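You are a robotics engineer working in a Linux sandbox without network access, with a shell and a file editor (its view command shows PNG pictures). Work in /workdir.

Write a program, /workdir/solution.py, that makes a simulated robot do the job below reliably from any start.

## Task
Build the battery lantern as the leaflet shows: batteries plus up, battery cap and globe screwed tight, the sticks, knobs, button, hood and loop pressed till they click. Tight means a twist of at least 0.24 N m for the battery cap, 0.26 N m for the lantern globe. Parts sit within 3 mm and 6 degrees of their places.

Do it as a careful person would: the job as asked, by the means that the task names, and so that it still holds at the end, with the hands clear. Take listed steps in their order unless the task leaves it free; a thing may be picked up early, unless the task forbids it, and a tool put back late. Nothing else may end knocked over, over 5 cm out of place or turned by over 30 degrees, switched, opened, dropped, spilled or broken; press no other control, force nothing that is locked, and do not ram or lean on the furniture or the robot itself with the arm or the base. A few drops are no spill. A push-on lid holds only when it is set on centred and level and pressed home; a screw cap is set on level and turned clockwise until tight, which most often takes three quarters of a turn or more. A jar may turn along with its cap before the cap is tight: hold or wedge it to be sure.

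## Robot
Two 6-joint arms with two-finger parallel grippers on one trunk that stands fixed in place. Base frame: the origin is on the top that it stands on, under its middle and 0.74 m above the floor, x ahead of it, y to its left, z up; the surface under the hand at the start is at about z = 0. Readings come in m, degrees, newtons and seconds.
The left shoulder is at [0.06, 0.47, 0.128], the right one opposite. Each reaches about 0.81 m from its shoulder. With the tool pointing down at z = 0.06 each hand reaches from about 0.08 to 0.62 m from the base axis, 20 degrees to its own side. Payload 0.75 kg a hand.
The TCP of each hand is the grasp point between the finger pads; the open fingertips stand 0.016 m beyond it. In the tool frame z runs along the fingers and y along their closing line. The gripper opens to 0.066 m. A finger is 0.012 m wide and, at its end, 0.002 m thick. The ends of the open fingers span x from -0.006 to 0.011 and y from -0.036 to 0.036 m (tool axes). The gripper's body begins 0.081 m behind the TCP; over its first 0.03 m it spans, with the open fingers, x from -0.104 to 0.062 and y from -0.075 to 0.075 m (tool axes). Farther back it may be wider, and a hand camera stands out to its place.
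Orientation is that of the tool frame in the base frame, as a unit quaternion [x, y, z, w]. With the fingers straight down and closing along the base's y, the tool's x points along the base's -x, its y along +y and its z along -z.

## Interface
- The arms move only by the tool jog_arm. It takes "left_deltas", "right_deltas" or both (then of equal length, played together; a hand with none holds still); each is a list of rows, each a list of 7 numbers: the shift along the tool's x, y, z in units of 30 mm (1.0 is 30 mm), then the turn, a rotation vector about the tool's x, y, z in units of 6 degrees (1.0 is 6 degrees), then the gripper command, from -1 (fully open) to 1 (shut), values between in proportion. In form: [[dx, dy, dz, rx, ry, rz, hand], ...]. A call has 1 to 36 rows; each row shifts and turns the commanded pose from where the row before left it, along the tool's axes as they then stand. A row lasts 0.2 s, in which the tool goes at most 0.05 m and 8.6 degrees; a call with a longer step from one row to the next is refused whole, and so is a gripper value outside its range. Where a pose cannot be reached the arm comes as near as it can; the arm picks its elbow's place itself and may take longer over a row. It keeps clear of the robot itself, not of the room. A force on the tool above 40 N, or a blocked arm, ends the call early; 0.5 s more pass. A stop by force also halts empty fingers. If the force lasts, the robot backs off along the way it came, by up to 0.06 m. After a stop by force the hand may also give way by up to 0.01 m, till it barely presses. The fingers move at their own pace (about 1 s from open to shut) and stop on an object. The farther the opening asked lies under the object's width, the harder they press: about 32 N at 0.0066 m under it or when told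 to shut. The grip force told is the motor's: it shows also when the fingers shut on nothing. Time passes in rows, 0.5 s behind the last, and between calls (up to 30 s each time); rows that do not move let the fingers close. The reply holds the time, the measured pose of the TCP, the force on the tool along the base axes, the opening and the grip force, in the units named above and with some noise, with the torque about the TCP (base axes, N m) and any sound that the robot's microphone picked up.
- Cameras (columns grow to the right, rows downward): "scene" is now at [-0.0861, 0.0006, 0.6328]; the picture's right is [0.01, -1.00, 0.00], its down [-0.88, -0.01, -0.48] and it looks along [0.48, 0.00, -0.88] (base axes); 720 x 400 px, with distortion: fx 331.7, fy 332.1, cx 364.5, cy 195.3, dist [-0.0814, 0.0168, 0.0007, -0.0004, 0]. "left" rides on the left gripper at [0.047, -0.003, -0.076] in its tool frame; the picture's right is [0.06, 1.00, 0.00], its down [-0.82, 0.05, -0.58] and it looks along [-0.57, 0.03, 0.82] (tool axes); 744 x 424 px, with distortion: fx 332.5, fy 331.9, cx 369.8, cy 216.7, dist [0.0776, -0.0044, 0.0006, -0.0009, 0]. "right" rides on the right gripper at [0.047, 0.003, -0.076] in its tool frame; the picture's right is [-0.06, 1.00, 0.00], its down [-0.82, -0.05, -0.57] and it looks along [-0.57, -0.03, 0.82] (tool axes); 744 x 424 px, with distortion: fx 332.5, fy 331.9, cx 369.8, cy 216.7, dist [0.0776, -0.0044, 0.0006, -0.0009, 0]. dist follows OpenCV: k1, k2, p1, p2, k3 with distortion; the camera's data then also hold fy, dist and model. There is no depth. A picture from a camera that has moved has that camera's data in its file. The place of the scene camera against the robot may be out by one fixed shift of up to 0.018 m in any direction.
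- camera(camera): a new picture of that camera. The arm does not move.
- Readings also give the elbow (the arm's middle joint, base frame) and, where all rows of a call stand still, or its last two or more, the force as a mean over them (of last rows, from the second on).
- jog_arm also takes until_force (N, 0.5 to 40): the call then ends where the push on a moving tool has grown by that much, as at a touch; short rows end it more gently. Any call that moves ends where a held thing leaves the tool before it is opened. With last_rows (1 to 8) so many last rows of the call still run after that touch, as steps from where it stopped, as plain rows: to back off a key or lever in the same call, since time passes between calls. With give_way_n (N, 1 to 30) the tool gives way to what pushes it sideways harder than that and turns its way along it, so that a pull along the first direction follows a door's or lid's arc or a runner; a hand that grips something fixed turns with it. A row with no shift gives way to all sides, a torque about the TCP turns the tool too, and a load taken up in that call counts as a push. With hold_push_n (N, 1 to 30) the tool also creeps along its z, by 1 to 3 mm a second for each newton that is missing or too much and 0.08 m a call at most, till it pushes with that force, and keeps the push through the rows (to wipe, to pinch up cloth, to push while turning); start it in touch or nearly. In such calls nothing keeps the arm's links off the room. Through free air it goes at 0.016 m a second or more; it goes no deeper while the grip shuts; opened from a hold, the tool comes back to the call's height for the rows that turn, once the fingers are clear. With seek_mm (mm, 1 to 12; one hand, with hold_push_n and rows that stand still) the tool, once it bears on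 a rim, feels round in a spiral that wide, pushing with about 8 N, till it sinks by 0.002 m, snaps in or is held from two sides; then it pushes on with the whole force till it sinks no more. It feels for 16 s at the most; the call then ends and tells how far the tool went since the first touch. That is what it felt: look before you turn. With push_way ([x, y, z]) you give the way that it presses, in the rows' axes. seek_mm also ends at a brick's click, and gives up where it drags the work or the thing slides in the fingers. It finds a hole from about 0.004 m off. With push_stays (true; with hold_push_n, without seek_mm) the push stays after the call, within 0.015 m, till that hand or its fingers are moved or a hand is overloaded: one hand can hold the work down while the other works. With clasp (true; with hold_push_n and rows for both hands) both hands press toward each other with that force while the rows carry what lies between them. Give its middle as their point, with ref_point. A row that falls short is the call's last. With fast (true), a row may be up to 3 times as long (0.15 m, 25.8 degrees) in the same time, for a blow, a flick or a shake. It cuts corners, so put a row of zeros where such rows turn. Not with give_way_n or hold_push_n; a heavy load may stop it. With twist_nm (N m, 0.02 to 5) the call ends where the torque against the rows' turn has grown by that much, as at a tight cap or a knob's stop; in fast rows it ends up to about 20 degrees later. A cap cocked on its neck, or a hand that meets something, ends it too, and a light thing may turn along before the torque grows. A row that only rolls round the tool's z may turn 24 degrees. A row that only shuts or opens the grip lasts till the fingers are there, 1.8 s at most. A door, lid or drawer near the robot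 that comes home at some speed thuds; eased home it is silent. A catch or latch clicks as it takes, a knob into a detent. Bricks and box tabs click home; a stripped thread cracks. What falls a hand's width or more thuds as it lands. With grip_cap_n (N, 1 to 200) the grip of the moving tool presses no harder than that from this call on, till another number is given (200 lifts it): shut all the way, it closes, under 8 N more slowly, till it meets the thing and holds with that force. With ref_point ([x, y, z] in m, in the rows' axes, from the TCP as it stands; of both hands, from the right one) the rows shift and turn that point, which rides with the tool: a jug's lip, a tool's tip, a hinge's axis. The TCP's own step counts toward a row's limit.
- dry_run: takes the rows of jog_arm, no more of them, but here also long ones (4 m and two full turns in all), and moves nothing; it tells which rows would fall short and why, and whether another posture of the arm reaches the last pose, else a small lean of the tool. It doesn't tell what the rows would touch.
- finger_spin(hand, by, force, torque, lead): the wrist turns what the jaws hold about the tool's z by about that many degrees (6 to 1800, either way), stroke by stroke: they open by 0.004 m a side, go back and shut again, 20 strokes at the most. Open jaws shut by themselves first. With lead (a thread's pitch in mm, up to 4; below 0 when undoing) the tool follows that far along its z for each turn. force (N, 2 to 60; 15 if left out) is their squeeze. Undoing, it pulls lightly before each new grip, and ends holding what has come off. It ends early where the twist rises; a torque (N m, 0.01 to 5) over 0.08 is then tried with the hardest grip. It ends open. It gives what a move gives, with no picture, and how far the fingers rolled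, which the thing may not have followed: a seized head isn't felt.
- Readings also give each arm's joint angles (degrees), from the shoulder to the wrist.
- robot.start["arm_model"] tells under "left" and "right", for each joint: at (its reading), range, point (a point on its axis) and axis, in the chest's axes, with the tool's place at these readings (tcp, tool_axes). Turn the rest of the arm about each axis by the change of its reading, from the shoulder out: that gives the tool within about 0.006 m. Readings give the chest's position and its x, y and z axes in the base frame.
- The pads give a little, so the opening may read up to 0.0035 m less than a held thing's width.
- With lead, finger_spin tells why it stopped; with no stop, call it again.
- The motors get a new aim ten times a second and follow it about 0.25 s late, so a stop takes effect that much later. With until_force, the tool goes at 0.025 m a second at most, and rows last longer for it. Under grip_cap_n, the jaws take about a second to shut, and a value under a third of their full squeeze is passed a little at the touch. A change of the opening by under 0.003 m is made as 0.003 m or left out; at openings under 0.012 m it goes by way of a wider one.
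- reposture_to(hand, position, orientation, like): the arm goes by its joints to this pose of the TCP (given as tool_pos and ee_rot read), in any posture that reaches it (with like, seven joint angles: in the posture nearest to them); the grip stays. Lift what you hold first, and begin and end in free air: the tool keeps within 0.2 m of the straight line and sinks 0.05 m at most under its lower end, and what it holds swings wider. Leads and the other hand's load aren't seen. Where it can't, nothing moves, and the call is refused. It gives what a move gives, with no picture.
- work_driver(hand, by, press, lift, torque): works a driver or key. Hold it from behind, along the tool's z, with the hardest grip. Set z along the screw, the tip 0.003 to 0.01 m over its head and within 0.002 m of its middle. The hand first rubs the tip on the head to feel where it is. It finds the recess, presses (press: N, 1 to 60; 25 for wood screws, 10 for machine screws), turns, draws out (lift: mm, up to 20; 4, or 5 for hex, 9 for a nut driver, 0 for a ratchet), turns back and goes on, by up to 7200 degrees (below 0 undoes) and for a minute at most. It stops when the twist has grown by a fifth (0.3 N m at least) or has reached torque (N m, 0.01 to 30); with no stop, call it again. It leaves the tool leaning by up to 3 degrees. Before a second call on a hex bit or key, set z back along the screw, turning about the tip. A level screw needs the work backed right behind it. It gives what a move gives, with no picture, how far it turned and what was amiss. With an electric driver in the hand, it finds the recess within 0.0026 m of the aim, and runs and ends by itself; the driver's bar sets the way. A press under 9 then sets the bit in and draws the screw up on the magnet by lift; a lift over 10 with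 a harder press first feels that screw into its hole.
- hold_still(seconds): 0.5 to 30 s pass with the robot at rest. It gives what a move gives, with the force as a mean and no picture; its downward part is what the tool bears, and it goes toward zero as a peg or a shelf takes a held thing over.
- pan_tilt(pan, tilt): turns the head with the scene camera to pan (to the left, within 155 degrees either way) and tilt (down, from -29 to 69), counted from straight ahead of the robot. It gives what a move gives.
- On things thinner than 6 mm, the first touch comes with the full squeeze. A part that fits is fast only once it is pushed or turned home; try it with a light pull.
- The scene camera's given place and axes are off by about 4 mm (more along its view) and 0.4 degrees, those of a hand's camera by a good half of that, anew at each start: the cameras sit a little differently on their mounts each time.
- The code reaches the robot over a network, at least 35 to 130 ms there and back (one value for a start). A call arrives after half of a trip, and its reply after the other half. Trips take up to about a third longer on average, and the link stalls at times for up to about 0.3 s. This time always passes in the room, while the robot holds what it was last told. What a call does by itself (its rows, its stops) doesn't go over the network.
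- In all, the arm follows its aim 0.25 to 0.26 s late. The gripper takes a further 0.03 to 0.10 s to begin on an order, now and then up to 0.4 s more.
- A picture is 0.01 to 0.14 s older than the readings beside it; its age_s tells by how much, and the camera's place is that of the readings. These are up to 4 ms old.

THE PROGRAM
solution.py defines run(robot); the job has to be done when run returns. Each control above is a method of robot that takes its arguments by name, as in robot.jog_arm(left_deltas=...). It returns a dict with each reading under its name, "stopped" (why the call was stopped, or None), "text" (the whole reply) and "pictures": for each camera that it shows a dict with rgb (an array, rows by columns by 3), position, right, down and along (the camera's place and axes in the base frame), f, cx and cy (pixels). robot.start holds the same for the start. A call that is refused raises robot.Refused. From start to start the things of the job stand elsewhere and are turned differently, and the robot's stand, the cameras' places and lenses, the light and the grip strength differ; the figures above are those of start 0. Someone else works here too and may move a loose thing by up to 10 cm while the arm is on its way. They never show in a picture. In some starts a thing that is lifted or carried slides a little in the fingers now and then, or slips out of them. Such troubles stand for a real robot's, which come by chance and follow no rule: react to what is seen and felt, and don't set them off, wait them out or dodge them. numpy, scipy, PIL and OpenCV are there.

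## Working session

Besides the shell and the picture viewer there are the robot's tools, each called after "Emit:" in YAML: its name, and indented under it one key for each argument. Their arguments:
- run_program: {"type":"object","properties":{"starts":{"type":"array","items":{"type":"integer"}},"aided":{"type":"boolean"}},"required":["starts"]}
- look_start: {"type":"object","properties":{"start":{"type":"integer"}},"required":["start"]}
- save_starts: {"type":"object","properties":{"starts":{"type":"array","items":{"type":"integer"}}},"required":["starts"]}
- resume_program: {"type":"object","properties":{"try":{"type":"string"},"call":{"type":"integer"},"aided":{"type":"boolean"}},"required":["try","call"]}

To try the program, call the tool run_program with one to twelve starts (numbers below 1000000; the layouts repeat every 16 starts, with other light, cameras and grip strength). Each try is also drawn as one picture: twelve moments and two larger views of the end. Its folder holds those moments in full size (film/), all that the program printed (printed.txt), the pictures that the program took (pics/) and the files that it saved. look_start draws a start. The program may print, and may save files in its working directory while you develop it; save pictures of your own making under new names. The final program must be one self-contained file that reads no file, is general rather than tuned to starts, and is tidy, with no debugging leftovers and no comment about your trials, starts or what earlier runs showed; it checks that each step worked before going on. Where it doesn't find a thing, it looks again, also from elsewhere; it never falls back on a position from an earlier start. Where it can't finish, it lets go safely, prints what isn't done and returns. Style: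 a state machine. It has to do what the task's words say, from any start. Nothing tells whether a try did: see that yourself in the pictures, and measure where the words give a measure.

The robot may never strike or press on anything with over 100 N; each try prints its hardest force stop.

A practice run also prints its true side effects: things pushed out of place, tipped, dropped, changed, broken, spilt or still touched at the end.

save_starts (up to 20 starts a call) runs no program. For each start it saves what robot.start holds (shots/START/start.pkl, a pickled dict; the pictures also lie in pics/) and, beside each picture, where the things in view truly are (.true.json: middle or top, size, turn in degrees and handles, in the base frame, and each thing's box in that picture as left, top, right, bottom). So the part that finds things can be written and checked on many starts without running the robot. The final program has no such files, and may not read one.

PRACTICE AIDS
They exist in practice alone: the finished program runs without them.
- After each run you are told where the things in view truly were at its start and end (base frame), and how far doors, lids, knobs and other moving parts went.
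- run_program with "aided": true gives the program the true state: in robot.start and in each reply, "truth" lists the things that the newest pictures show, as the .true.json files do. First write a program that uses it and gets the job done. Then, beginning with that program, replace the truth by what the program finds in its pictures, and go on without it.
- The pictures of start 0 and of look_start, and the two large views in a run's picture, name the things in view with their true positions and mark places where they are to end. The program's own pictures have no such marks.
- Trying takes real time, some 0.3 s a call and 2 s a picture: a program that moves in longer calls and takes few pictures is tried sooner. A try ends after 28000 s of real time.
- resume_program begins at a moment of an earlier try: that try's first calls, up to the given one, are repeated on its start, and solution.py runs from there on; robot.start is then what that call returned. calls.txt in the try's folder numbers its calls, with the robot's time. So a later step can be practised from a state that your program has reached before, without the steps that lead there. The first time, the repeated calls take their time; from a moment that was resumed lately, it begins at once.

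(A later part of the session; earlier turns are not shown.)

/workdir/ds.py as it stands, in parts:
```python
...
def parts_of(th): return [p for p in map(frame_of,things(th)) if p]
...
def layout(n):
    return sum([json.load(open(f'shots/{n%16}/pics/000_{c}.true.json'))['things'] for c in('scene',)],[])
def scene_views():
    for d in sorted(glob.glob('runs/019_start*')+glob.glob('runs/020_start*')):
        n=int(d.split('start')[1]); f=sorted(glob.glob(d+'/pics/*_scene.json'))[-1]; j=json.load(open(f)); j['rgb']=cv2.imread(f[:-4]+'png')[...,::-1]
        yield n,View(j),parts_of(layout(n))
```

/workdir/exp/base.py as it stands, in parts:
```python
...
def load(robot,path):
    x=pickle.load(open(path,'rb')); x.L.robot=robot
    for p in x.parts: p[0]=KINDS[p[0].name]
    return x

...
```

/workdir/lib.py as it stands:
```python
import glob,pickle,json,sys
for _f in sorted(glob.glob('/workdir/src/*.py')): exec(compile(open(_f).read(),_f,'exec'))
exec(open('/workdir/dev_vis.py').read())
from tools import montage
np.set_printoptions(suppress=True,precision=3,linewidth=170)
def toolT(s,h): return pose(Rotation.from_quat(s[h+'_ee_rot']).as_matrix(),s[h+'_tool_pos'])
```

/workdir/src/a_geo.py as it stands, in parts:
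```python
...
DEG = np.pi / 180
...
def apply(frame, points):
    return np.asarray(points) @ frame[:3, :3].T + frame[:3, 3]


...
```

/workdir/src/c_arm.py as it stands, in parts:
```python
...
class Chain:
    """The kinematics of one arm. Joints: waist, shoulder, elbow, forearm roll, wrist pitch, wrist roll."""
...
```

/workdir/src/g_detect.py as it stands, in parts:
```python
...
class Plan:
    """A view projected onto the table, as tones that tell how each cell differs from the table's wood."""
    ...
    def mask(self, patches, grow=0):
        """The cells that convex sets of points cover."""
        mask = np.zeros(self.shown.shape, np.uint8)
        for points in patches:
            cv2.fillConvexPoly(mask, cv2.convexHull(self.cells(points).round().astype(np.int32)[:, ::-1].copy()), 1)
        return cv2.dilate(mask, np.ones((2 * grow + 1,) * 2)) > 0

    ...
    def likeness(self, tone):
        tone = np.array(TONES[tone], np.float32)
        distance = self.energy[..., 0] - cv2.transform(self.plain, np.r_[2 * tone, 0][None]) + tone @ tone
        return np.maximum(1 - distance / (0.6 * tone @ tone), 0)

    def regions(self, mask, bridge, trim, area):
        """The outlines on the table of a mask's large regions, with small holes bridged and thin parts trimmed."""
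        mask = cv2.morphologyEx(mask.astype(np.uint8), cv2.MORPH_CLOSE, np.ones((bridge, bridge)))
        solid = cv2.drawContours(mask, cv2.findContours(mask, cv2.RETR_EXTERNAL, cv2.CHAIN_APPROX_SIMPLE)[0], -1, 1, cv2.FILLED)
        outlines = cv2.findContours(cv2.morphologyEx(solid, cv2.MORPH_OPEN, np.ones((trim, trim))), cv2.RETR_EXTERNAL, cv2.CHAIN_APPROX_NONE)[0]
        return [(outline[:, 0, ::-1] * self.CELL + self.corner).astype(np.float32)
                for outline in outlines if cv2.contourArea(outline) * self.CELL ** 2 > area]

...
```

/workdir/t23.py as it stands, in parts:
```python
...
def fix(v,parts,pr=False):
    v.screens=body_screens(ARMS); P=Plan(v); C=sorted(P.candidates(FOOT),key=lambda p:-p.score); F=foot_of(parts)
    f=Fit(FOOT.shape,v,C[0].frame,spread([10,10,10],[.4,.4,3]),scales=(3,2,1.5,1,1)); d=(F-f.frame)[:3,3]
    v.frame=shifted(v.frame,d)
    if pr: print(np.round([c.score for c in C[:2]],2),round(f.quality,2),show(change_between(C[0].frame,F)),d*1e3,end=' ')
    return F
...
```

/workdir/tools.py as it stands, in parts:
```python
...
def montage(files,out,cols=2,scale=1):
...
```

View /workdir/tmp/a.png

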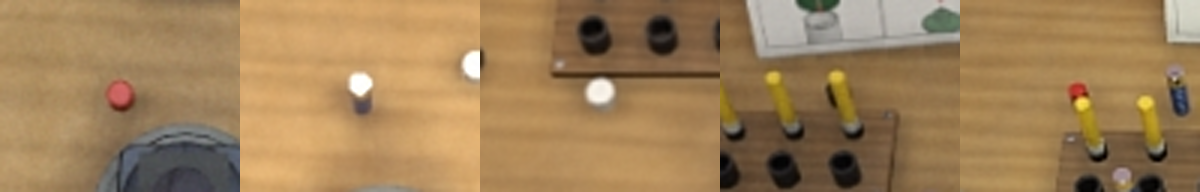

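```bash
cd /workdir && cat > t27.py <<'E'
from t23 import *
ims=[]
for n,v,parts in scene_views():
    F=fix(v,parts); P=Plan(v); out=[]
    for o in P.regions(P.likeness("paper") > 0.75, 5, 15, 0.012):
        m=P.mask([np.c_[o,0*o[:,0]]])&P.shown; t=P.plain[m][:,:3]
        out.append((np.round(o.mean(0),2).tolist(),np.round(np.ptp(o,axis=0),2).tolist(),np.round(np.median(t,0).astype(float),2).tolist(),round(float((t[:,2]<np.median(t[:,2])-.1).mean()),2)))
    print(n,out)
    if n in(19,24): ims.append(v.image[...,::-1].astype(np.uint8))
montage(ims,'tmp/a.png',2,.8)
E
python t27.py | cut -c1-250
```

```text
16 [([0.6100000143051147, 0.05000000074505806], [0.20999999344348907, 0.5099999904632568], [-0.22, -0.33, 0.23], 0.23), ([0.5600000023841858, 0.6299999952316284], [0.1899999976158142, 0.15000000596046448], [-0.21, -0.35, 0.17], 0.21), ([0.38999998569
17 [([0.5699999928474426, -0.07000000029802322], [0.30000001192092896, 0.5600000023841858], [-0.22, -0.34, 0.25], 0.19), ([0.49000000953674316, 0.6800000071525574], [0.25999999046325684, 0.20999999344348907], [-0.21, -0.35, 0.17], 0.32), ([0.31999999
18 [([0.6200000047683716, 0.029999999329447746], [0.20999999344348907, 0.5], [-0.22, -0.34, 0.24], 0.24)]
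19 [([0.6200000047683716, -0.019999999552965164], [0.17000000178813934, 0.49000000953674316], [-0.22, -0.35, 0.24], 0.23), ([0.5899999737739563, 0.6700000166893005], [0.2199999988079071, 0.23999999463558197], [-0.22, -0.35, 0.18], 0.3), ([0.349999994
20 [([0.6200000047683716, 0.029999999329447746], [0.20000000298023224, 0.5], [-0.22, -0.35, 0.24], 0.24), ([0.5699999928474426, 0.7099999785423279], [0.1899999976158142, 0.11999999731779099], [-0.21, -0.36, 0.15], 0.13)]
21 [([0.6000000238418579, 0.09000000357627869], [0.23000000417232513, 0.5199999809265137], [-0.22, -0.34, 0.25], 0.23), ([0.49000000953674316, 0.6800000071525574], [0.1899999976158142, 0.1899999976158142], [-0.21, -0.35, 0.17], 0.2), ([0.349999994039
22 [([0.6200000047683716, -0.07999999821186066], [0.18000000715255737, 0.49000000953674316], [-0.24, -0.35, 0.24], 0.23), ([0.6000000238418579, 0.6200000047683716], [0.2199999988079071, 0.36000001430511475], [-0.21, -0.35, 0.17], 0.24)]
23 [([0.6200000047683716, -0.10000000149011612], [0.1899999976158142, 0.5], [-0.22, -0.34, 0.23], 0.23), ([0.5600000023841858, 0.6299999952316284], [0.1899999976158142, 0.1599999964237213], [-0.21, -0.35, 0.17], 0.22), ([0.36000001430511475, -0.72000
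24 [([0.5899999737739563, 0.029999999329447746], [0.23000000417232513, 0.5199999809265137], [-0.22, -0.34, 0.25], 0.22), ([0.5099999904632568, 0.699999988079071], [0.20999999344348907, 0.1899999976158142], [-0.22, -0.35, 0.18], 0.23), ([0.37000000476
25 [([0.5799999833106995, -0.2199999988079071], [0.27000001072883606, 0.550000011920929], [-0.22, -0.34, 0.25], 0.2), ([0.49000000953674316, 0.6299999952316284], [0.27000001072883606, 0.4399999976158142], [-0.21, -0.35, 0.18], 0.23)]
26 [([0.6499999761581421, 0.7400000095367432], [0.10000000149011612, 0.15000000596046448], [-0.22, -0.33, 0.27], 0.21), ([0.6200000047683716, 0.09000000357627869], [0.20000000298023224, 0.5], [-0.22, -0.34, 0.25], 0.24), ([0.550000011920929, 0.629999
27 [([0.6000000238418579, -0.10000000149011612], [0.23000000417232513, 0.5199999809265137], [-0.22, -0.34, 0.25], 0.23), ([0.5600000023841858, 0.6299999952316284], [0.2800000011920929, 0.3499999940395355], [-0.21, -0.35, 0.19], 0.28)]
28 [([0.5699999928474426, -0.09000000357627869], [0.3100000023841858, 0.550000011920929], [-0.23, -0.34, 0.26], 0.19), ([0.47999998927116394, 0.6600000262260437], [0.25999999046325684, 0.3400000035762787], [-0.22, -0.35, 0.18], 0.29)]
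29 [([0.6100000143051147, -0.009999999776482582], [0.20999999344348907, 0.5099999904632568], [-0.22, -0.34, 0.24], 0.24)]
30 [([0.6000000238418579, 0.6299999952316284], [0.2199999988079071, 0.3499999940395355], [-0.2, -0.35, 0.17], 0.26), ([0.6100000143051147, -0.09000000357627869], [0.2199999988079071, 0.5199999809265137], [-0.21, -0.34, 0.23], 0.22)]
31 [([0.6499999761581421, 0.7300000190734863], [0.10000000149011612, 0.15000000596046448], [-0.23, -0.33, 0.26], 0.23), ([0.550000011920929, 0.6200000047683716], [0.1899999976158142, 0.1599999964237213], [-0.21, -0.35, 0.17], 0.22), ([0.6000000238418
```

View /workdir/tmp/a.png

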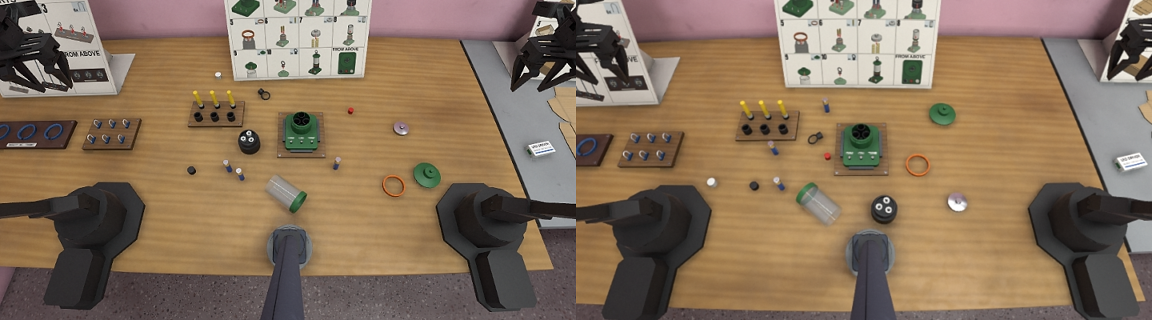

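```bash
cd /workdir && cat exp/e1.py exp/e2.py | cut -c1-330; grep -h "miss\|held\|ref \|found" runs/01[2-4]_start0/printed.txt | cut -c1-130 | head -70
```

```text
import pickle
np.set_printoptions(suppress=True,precision=2,linewidth=170)
def down(yaw=0,pitch=0):
    return turn([0,0,yaw*DEG])@turn([0,-pitch*DEG,0])@np.diag([-1.,1,-1])
def run(robot):
    L=Link(robot); A=Arm(L,'right'); log=[]
    rng=np.random.default_rng(0)
    for p,yaw in [((.3,-.3,.15),0),((.33,-.05,.12),40),((.33,-.05,.10),40),((.2,-.25,.1),-30),((.45,-.3,.1),60),((.28,-.3,.09),0)]:
        T=pose(down(yaw),p); q=A.joints_for(T)
        for k in range(5):
            A.follow([q]); print(k,'err',change_between(A.tool,T)[:3]*1e3,(A.joints-q)/DEG,'play',A.play/DEG,'t',L.state['t'])
        L.call('hold_still',seconds=3); print('  3s',change_between(A.tool,T)[:3]*1e3,'sag',A.sag/DEG)
    A.grip=1.0
    p=np.array([.28,-.3,.04]); A.follow([A.joints_for(pose(down(0),p))])
    for k in range(16):
        p[2]-=.005; q=A.joints_for(pose(down(0),p)); st=A.send([q-A.sag]*3); s=L.state
        log.append((A.aim.copy(),A.joints,A.read('force'),A.read('torque')))
        print(int(p[2]*1e3),A.tool[:3,3]*1e3,(A.aim+A.sag-A.joints)/DEG,A.read('force'),A.chain.jacobian(A.joints).T@np.r_[A.read('force'),A.read('torque')],st)
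        if st or abs(A.read('force')[2])>28: break
    print(s['text'])
    p[2]=.1; A.send([A.joints_for(pose(down(0),p))])
    pickle.dump(log,open('data.pkl','wb'))
import pickle
np.set_printoptions(suppress=True,precision=2,linewidth=170)
def down(yaw=0,pitch=0):
    return turn([0,0,yaw*DEG])@turn([0,-pitch*DEG,0])@np.diag([-1.,1,-1])
def run(robot):
    L=Link(robot); A=Arm(L,'right'); log=[]
    q=A.joints_for(pose(down(30),(.33,-.05,.12))); A.send([q])
    def rec(tag): log.append((tag,L.state['t'],A.aim.copy(),A.joints,A.read('joint angles')))
    rec('s')
    for k in range(6): A.send([q]); rec('z')
    for d in [1]*12+[-1]*24+[1]*24:
        q=q+d*.1*DEG*np.array([1,1,-1,1,1,1]); A.send([q]); rec('all')
    for d in [1]*6+[-1]*14+[1]*14:
        q=q+d*.1*DEG*np.array([1,0,0,0,0,0]); A.send([q]); rec('w')
    for d in [-1]*20:
        q=q+d*.1*DEG*np.array([0,1,0,0,0,0]); A.send([q]); rec('w')
    pickle.dump(log,open('data.pkl','wb'))
found 0.15 [ 1.07 -3.68  0.03 -0.   -0.    0.  ]
found 0.92 [ 1.23  0.34 -0.74 -0.02 -0.01  0.  ]
held 0.86 48 [-0.77  0.05  0.51  0.   -1.55  0.23] [ 2.5   0.05 21.22]
held 0.86 48 [ 0.2   0.04 -0.09 -0.03  0.07 -1.07] [ 2.7   0.09 21.13]
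 miss [ 0.52 -0.12 12.94  0.09 -0.05 -0.25] F [1.2 1.  0.2] w 0.0178 t 114.8
 miss [ 0.18 -0.2   0.02 -0.17 -0.03 -0.28] F [0.5 0.1 3. ] w 0.0178 t 115.9
4 miss [ 0.17 -0.01 -0.09 -0.17 -0.03 -0.12] F [ 0.1 -1.4  5. ] w 0.0178 t 118.4
8 miss [ 0.19  0.03 -0.08 -0.07 -0.09 -0.12] F [-0.5  0.   7.3] w 0.0178 t 120.7
12 miss [ 0.2   0.12 -0.18 -0.08 -0.35 -0.28] F [ 1.2 -2.2 10.3] w 0.0178 t 123.0
16 miss [ 0.19  0.12 -0.28 -0.08 -0.35 -0.12] F [ 0.3 -1.8 13.1] w 0.0178 t 125.3
20 miss [ 0.09  0.02 -1.38 -0.08 -0.35 -0.03] F [ 0.7 -2.6 13.2] w 0.0178 t 127.6
25 miss [-0.01  0.01 -1.38 -0.08 -0.35 -0.03] F [ 0.8 -3.5 17.1] w 0.0178 t 129.9
(4, 0) miss [ 0.17  0.12 -1.35  0.19 -0.78 -0.39] F [-4.2 -3.7  8.4] w 0.0178 t 132.8
(8, 0) miss [ 1.6   0.08 -1.42  0.38 -1.81 -0.97] F [-7.9 -5.8 10.7] w 0.0178 t 135.5
(-4, 0) miss [ 0.59  0.23 -1.7  -0.35  0.34  0.39] F [ 7.8 -4.   7.4] w 0.0175 t 139.4
(-8, 0) miss [-0.38  0.07 -1.81 -0.49  1.21  1.07] F [10.7 -2.4  9.5] w 0.0175 t 142.2
(0, 4) miss [-0.18  0.25 -1.95  0.27 -0.42 -0.13] F [ 1.  -9.2 10.6] w 0.0175 t 145.7
(0, 8) miss [-0.08  0.35 -1.95  0.27 -0.42 -0.13] F [ -0.2 -13.2   6.1] w 0.0175 t 148.2
(0, -4) miss [-0.19  0.07 -1.97  0.05  0.11  0.14] F [ 2.   1.6 11.2] w 0.0175 t 151.3
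(0, -8) miss [-0.44 -1.55 -2.21 -0.55  0.45  0.39] F [ 1.4  5.4 10.6] w 0.0175 t 153.8
(0, 0) miss [-0.43  0.19 -2.07  0.09 -0.05  0.03] F [ 2.  -2.2  9.9] w 0.0175 t 156.5
found 0.84 [ 0.22  2.32  0.08 -0.    0.01 -0.  ]
held 0.85 50 [ 0.1  -0.03 -0.02 -0.06 -0.68 -0.83] [ 3.58 -0.03 21.15]
held 0.84 49 [ 0.09 -0.03 -0.26 -0.03 -0.96 -1.22] [ 3.67 -0.06 20.89]
 miss [-0.43 -0.24 11.96 -0.06  0.02  0.07] F [ 0.2  2.2 -1. ] w 0.0139 t 184.0
 miss [-0.53 -0.37  3.14 -0.42 -0.02  0.16] F [-0.7  1.6 -0.3] w 0.0139 t 185.2
4 miss [-0.17 -0.5   1.84 -0.21 -0.18  0.16] F [-0.6  0.3  5.9] w 0.0139 t 187.9
8 miss [-0.11 -0.24  0.95 -0.08 -0.09  0.16] F [-0.7  0.4  9.3] w 0.0139 t 190.2
(4, 0) miss [ 1.15 -0.09  0.85  0.27 -0.73 -0.32] F [-6.2  0.2 11. ] w 0.0139 t 193.1
(8, 0) miss [ 1.45 -0.07  0.84  0.55 -1.71 -0.91] F [-10.3  -1.   12.8] w 0.0139 t 195.8
(-4, 0) miss [-0.69 -0.25  0.47 -0.11  0.39  0.28] F [ 3.9  1.3 11. ] w 0.0139 t 199.7
(-8, 0) miss [-0.95 -0.34  0.48 -0.53  1.28  0.98] F [10.3  0.1 10.9] w 0.0139 t 202.4
(0, 4) miss [-0.64  0.24  0.35  0.12 -0.24  0.02] F [-1.4 -3.7  9.6] w 0.0139 t 206.1
(0, 8) miss [-0.53  0.31  0.26  0.31 -0.5  -0.2 ] F [-1.9 -9.1 11.8] w 0.0139 t 208.6
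(0, -4) miss [-0.81 -0.91  0.35 -0.27  0.18  0.16] F [ 0.5  3.7 12.5] w 0.0139 t 211.7
(0, -8) miss [-0.82 -1.43  0.35 -0.56  0.47  0.39] F [ 0.9  7.8 12.8] w 0.0139 t 214.2
(0, 0) miss [-0.72 -1.33  0.24 -0.31 -0.04  0.16] F [-0.2 -0.6 11.6] w 0.0139 t 216.9
found 0.84 [ 1.85  1.43 -0.08 -0.05 -0.01 -0.  ]
held 0.63 47 [ 0.06  0.03 -0.72  0.03 -0.5   0.33] [ 2.54  0.03 20.94]
held 0.75 47 [ 0.1  -0.06 -0.26  0.01 -1.52  0.39] [ 2.63 -0.03 20.68]
 miss [ 0.17 -0.25 12.5  -0.05 -0.31 -0.19] F [ 1.4 -3.9  0.3] w 0.0178 t 239.1
 miss [ 0.19 -2.35 10.65 -0.87 -0.36 -0.1 ] F [ 0.7 -1.5  5. ] w 0.0175 t 240.3
4 miss [ 0.75 -1.93  7.47 -0.56 -0.28 -0.1 ] F [-0.8  1.2 11.9] w 0.0175 t 243.0
8 miss [ 0.77 -0.88  3.87 -0.44 -0.08  0.05] F [-1.4  0.7 11.7] w 0.0175 t 245.3
12 miss [ 0.87 -0.89  3.79 -0.19 -0.09  0.05] F [ 0.2  0.  15.5] w 0.0175 t 247.6
16 miss [ 0.89 -0.95  3.78 -0.34 -0.14  0.05] F [ 0.  -1.1 18.7] w 0.0175 t 249.9
20 miss [ 0.86 -0.83  3.68 -0.3  -0.29 -0.11] F [-1.6  0.9 18.5] w 0.0175 t 252.2
25 miss [ 0.89 -0.65  3.48 -0.36 -0.39 -0.12] F [-0.1  0.7 21.4] w 0.0175 t 254.5
found 0.87 [ 1.91  1.75  0.09  0.03 -0.16  0.04]
held 0.91 70 [ 0.25  0.25 -0.38 -0.23 -0.23 -2.28] [ 2.5   0.25 57.06]
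    x.pick(a,x.part('battery')); T=x.aim(a,x.foot@pose(None,np.r_[TUBES[[2,0,1][i]],22]*MM),up=.05); H=shifted(T,UP*.037); a.slide
    T=s.best(a,s.kind,target,pitch,s.kind.width+.006,level=level); load=apply(s.held,s.kind.points); H=shifted(T,UP*up); s.go(a,a.
found 0.9 [ 2.12  1.48 -0.22 -0.01 -0.09 -0.01]
held 0.96 76 [ 0.33  0.55 -0.29 -0.01 -0.17  3.99] [ 9.72  0.55 57.93]
held 0.79 76 [ 0.3   0.06 -0.44 -0.    0.01  0.6 ] [10.02  0.61 57.49]
 miss [-0.43 -0.2  39.18  0.   -0.17 -0.  ] F [ 1.5 -2.3 -0.2] w 0.0127 t 295.3
0.02 miss [-0.28  0.22 20.47  0.11  0.04  0.04] F [-0.9  1.7 -0.4] w 0.0127 t 296.7
0.005 miss [-0.54 -0.45  6.96 -0.15  0.07  0.16] F [0.  0.3 1.2] w 0.0127 t 298.2
-0.003 miss [-0.   -0.51 -0.43 -0.11 -0.09  0.15] F [-0.3  1.6  1.1] w 0.0127 t 299.3
-0.008 miss [ 0.63 -2.26 -0.83 -0.64 -0.32  0.09] F [-1.3  0.8  7.3] w 0.0127 t 300.5
found 0.0 [0. 0. 0. 0. 0. 0.]
held 0.0 96 [ 0.02 -0.    0.   -0.01 -0.04  0.22] [ 15.03  -0.   142.89]
held 0.04 96 [ 0.17  0.01 -0.01  0.02 -0.58  0.83] [ 15.19   0.   142.88]
 miss [-295.71 -179.56  173.52    3.72   -2.05   -7.1 ] F [-0.4  1.7  1.8] w 0.0 t 342.3
0.02 miss [-190.9  -165.76  287.33    8.87   -9.3    -4.94] F [-0.7 -1.6 -2.9] w 0.0 t 347.2
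0.005 miss [-197.95 -161.12  284.83    8.67   -9.24   -4.95] F [ 1.2 -1.5 -2.3] w 0.0 t 348.0
-0.003 miss [-198.01 -159.23  283.88    8.57   -9.54   -4.96] F [ 0.5 -1.7 -2.7] w 0.0 t 348.9
-0.008 miss [-197.81 -156.75  285.1     8.72   -9.6    -4.94] F [ 0.2 -2.1 -4.1] w 0.0 t 349.7
found 0.67 [ 1.8   1.26 -0.12  0.04 -0.07 -0.02]
held 0.83 72 [ 0.1  -0.18 -0.45 -0.06 -0.04 -0.09] [ 3.2  -0.18 58.14]
```

```bash
cd /workdir && grep -rh -i "fall short" runs/*/printed.txt | cut -c1-420 | sort | uniq -c | sort -rn | head -8; grep -h -i "rolled" runs/018_start0/printed.txt | cut -c1-400; python - <<'E'
from ds import *
for n in range(16):
    P=parts_of(layout(n)); o=[]
    for k,F in P:
        m=apply(F,k.middle); d=min(np.hypot(m[0]-.06,m[1]-y) for y in(.47,-.47))
        if d<.2 or d>.56 or np.hypot(*m[:2])<.13: o.append((k.name,np.round(m[:2],3).tolist(),round(d,3)))
    print(n,o)
st=pickle.load(open('shots/0/start.pkl','rb')); print(Chain(st,'left').limits/DEG, Chain(st,'left').crook/DEG)
E
```

```text
      1 dict_keys(['stopped', 'text', 'right hand would fall short', 'truth', 'pictures']) right hand would fall short: row 3 (row 3: the arm would meet the robot's body; short by 0.062 m and 0.0 degrees; no clear posture reaches the last pose from here)
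   >> 528 898.9 fingers rolled: 737.0 | strokes: 7 | stopped: the twist at the wrist rose to the torque asked for
   >> 530 910.5 fingers rolled: 0.0 | strokes: 2 | stopped: the twist at the wrist rose to the torque asked for
0 [('carry loop', [0.088, 0.31], np.float64(0.162))]
1 [('seal ring', [0.033, -0.105], np.float64(0.366)), ('red button', [0.074, 0.039], np.float64(0.431))]
2 [('battery', [0.431, -0.002], np.float64(0.597)), ('battery', [0.185, 0.472], np.float64(0.125))]
3 [('globe', [0.129, 0.01], np.float64(0.465)), ('hood', [0.186, -0.362], np.float64(0.166))]
4 [('battery', [0.425, 0.004], np.float64(0.592)), ('battery', [0.107, 0.301], np.float64(0.175)), ('reflector cap', [0.087, -0.092], np.float64(0.379)), ('hood', [0.091, -0.31], np.float64(0.163))]
5 [('reflector cap', [0.111, -0.337], np.float64(0.142)), ('battery cap', [0.104, -0.02], np.float64(0.452)), ('carry loop', [0.223, 0.358], np.float64(0.198))]
6 [('battery', [0.114, 0.017], np.float64(0.456)), ('battery', [0.45, -0.005], np.float64(0.607)), ('hood', [0.245, -0.494], np.float64(0.187))]
7 [('battery', [0.111, 0.326], np.float64(0.153)), ('seal ring', [0.172, -0.343], np.float64(0.169)), ('red button', [0.461, -0.015], np.float64(0.606)), ('white knob', [0.127, 0.021], np.float64(0.454))]
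8 [('battery cap', [0.099, -0.032], np.float64(0.44)), ('white knob', [0.17, 0.381], np.float64(0.141))]
9 []
10 [('battery cap', [0.11, 0.024], np.float64(0.449)), ('white knob', [0.463, 0.068], np.float64(0.569))]
11 [('seal ring', [0.141, -0.3], np.float64(0.188)), ('globe', [0.119, -0.018], np.float64(0.456))]
12 [('reflector cap', [0.178, -0.394], np.float64(0.14)), ('carry loop', [0.053, 0.285], np.float64(0.185))]
13 [('battery', [0.24, 0.466], np.float64(0.18)), ('globe', [0.15, -0.293], np.float64(0.199)), ('black knob', [0.139, 0.293], np.float64(0.194))]
14 [('battery cap', [0.169, -0.303], np.float64(0.199)), ('hood', [0.05, -0.291], np.float64(0.179)), ('carry loop', [0.101, -0.056], np.float64(0.416))]
15 [('battery', [0.124, 0.339], np.float64(0.146)), ('battery cap', [0.21, -0.347], np.float64(0.194)), ('carry loop', [0.187, 0.324], np.float64(0.194))]
[[-175.  175.]
 [-104.   70.]
 [   2.  178.]
 [-175.  175.]
 [-105.  126.]
 [-175.  175.]] 11.233063192581232
```

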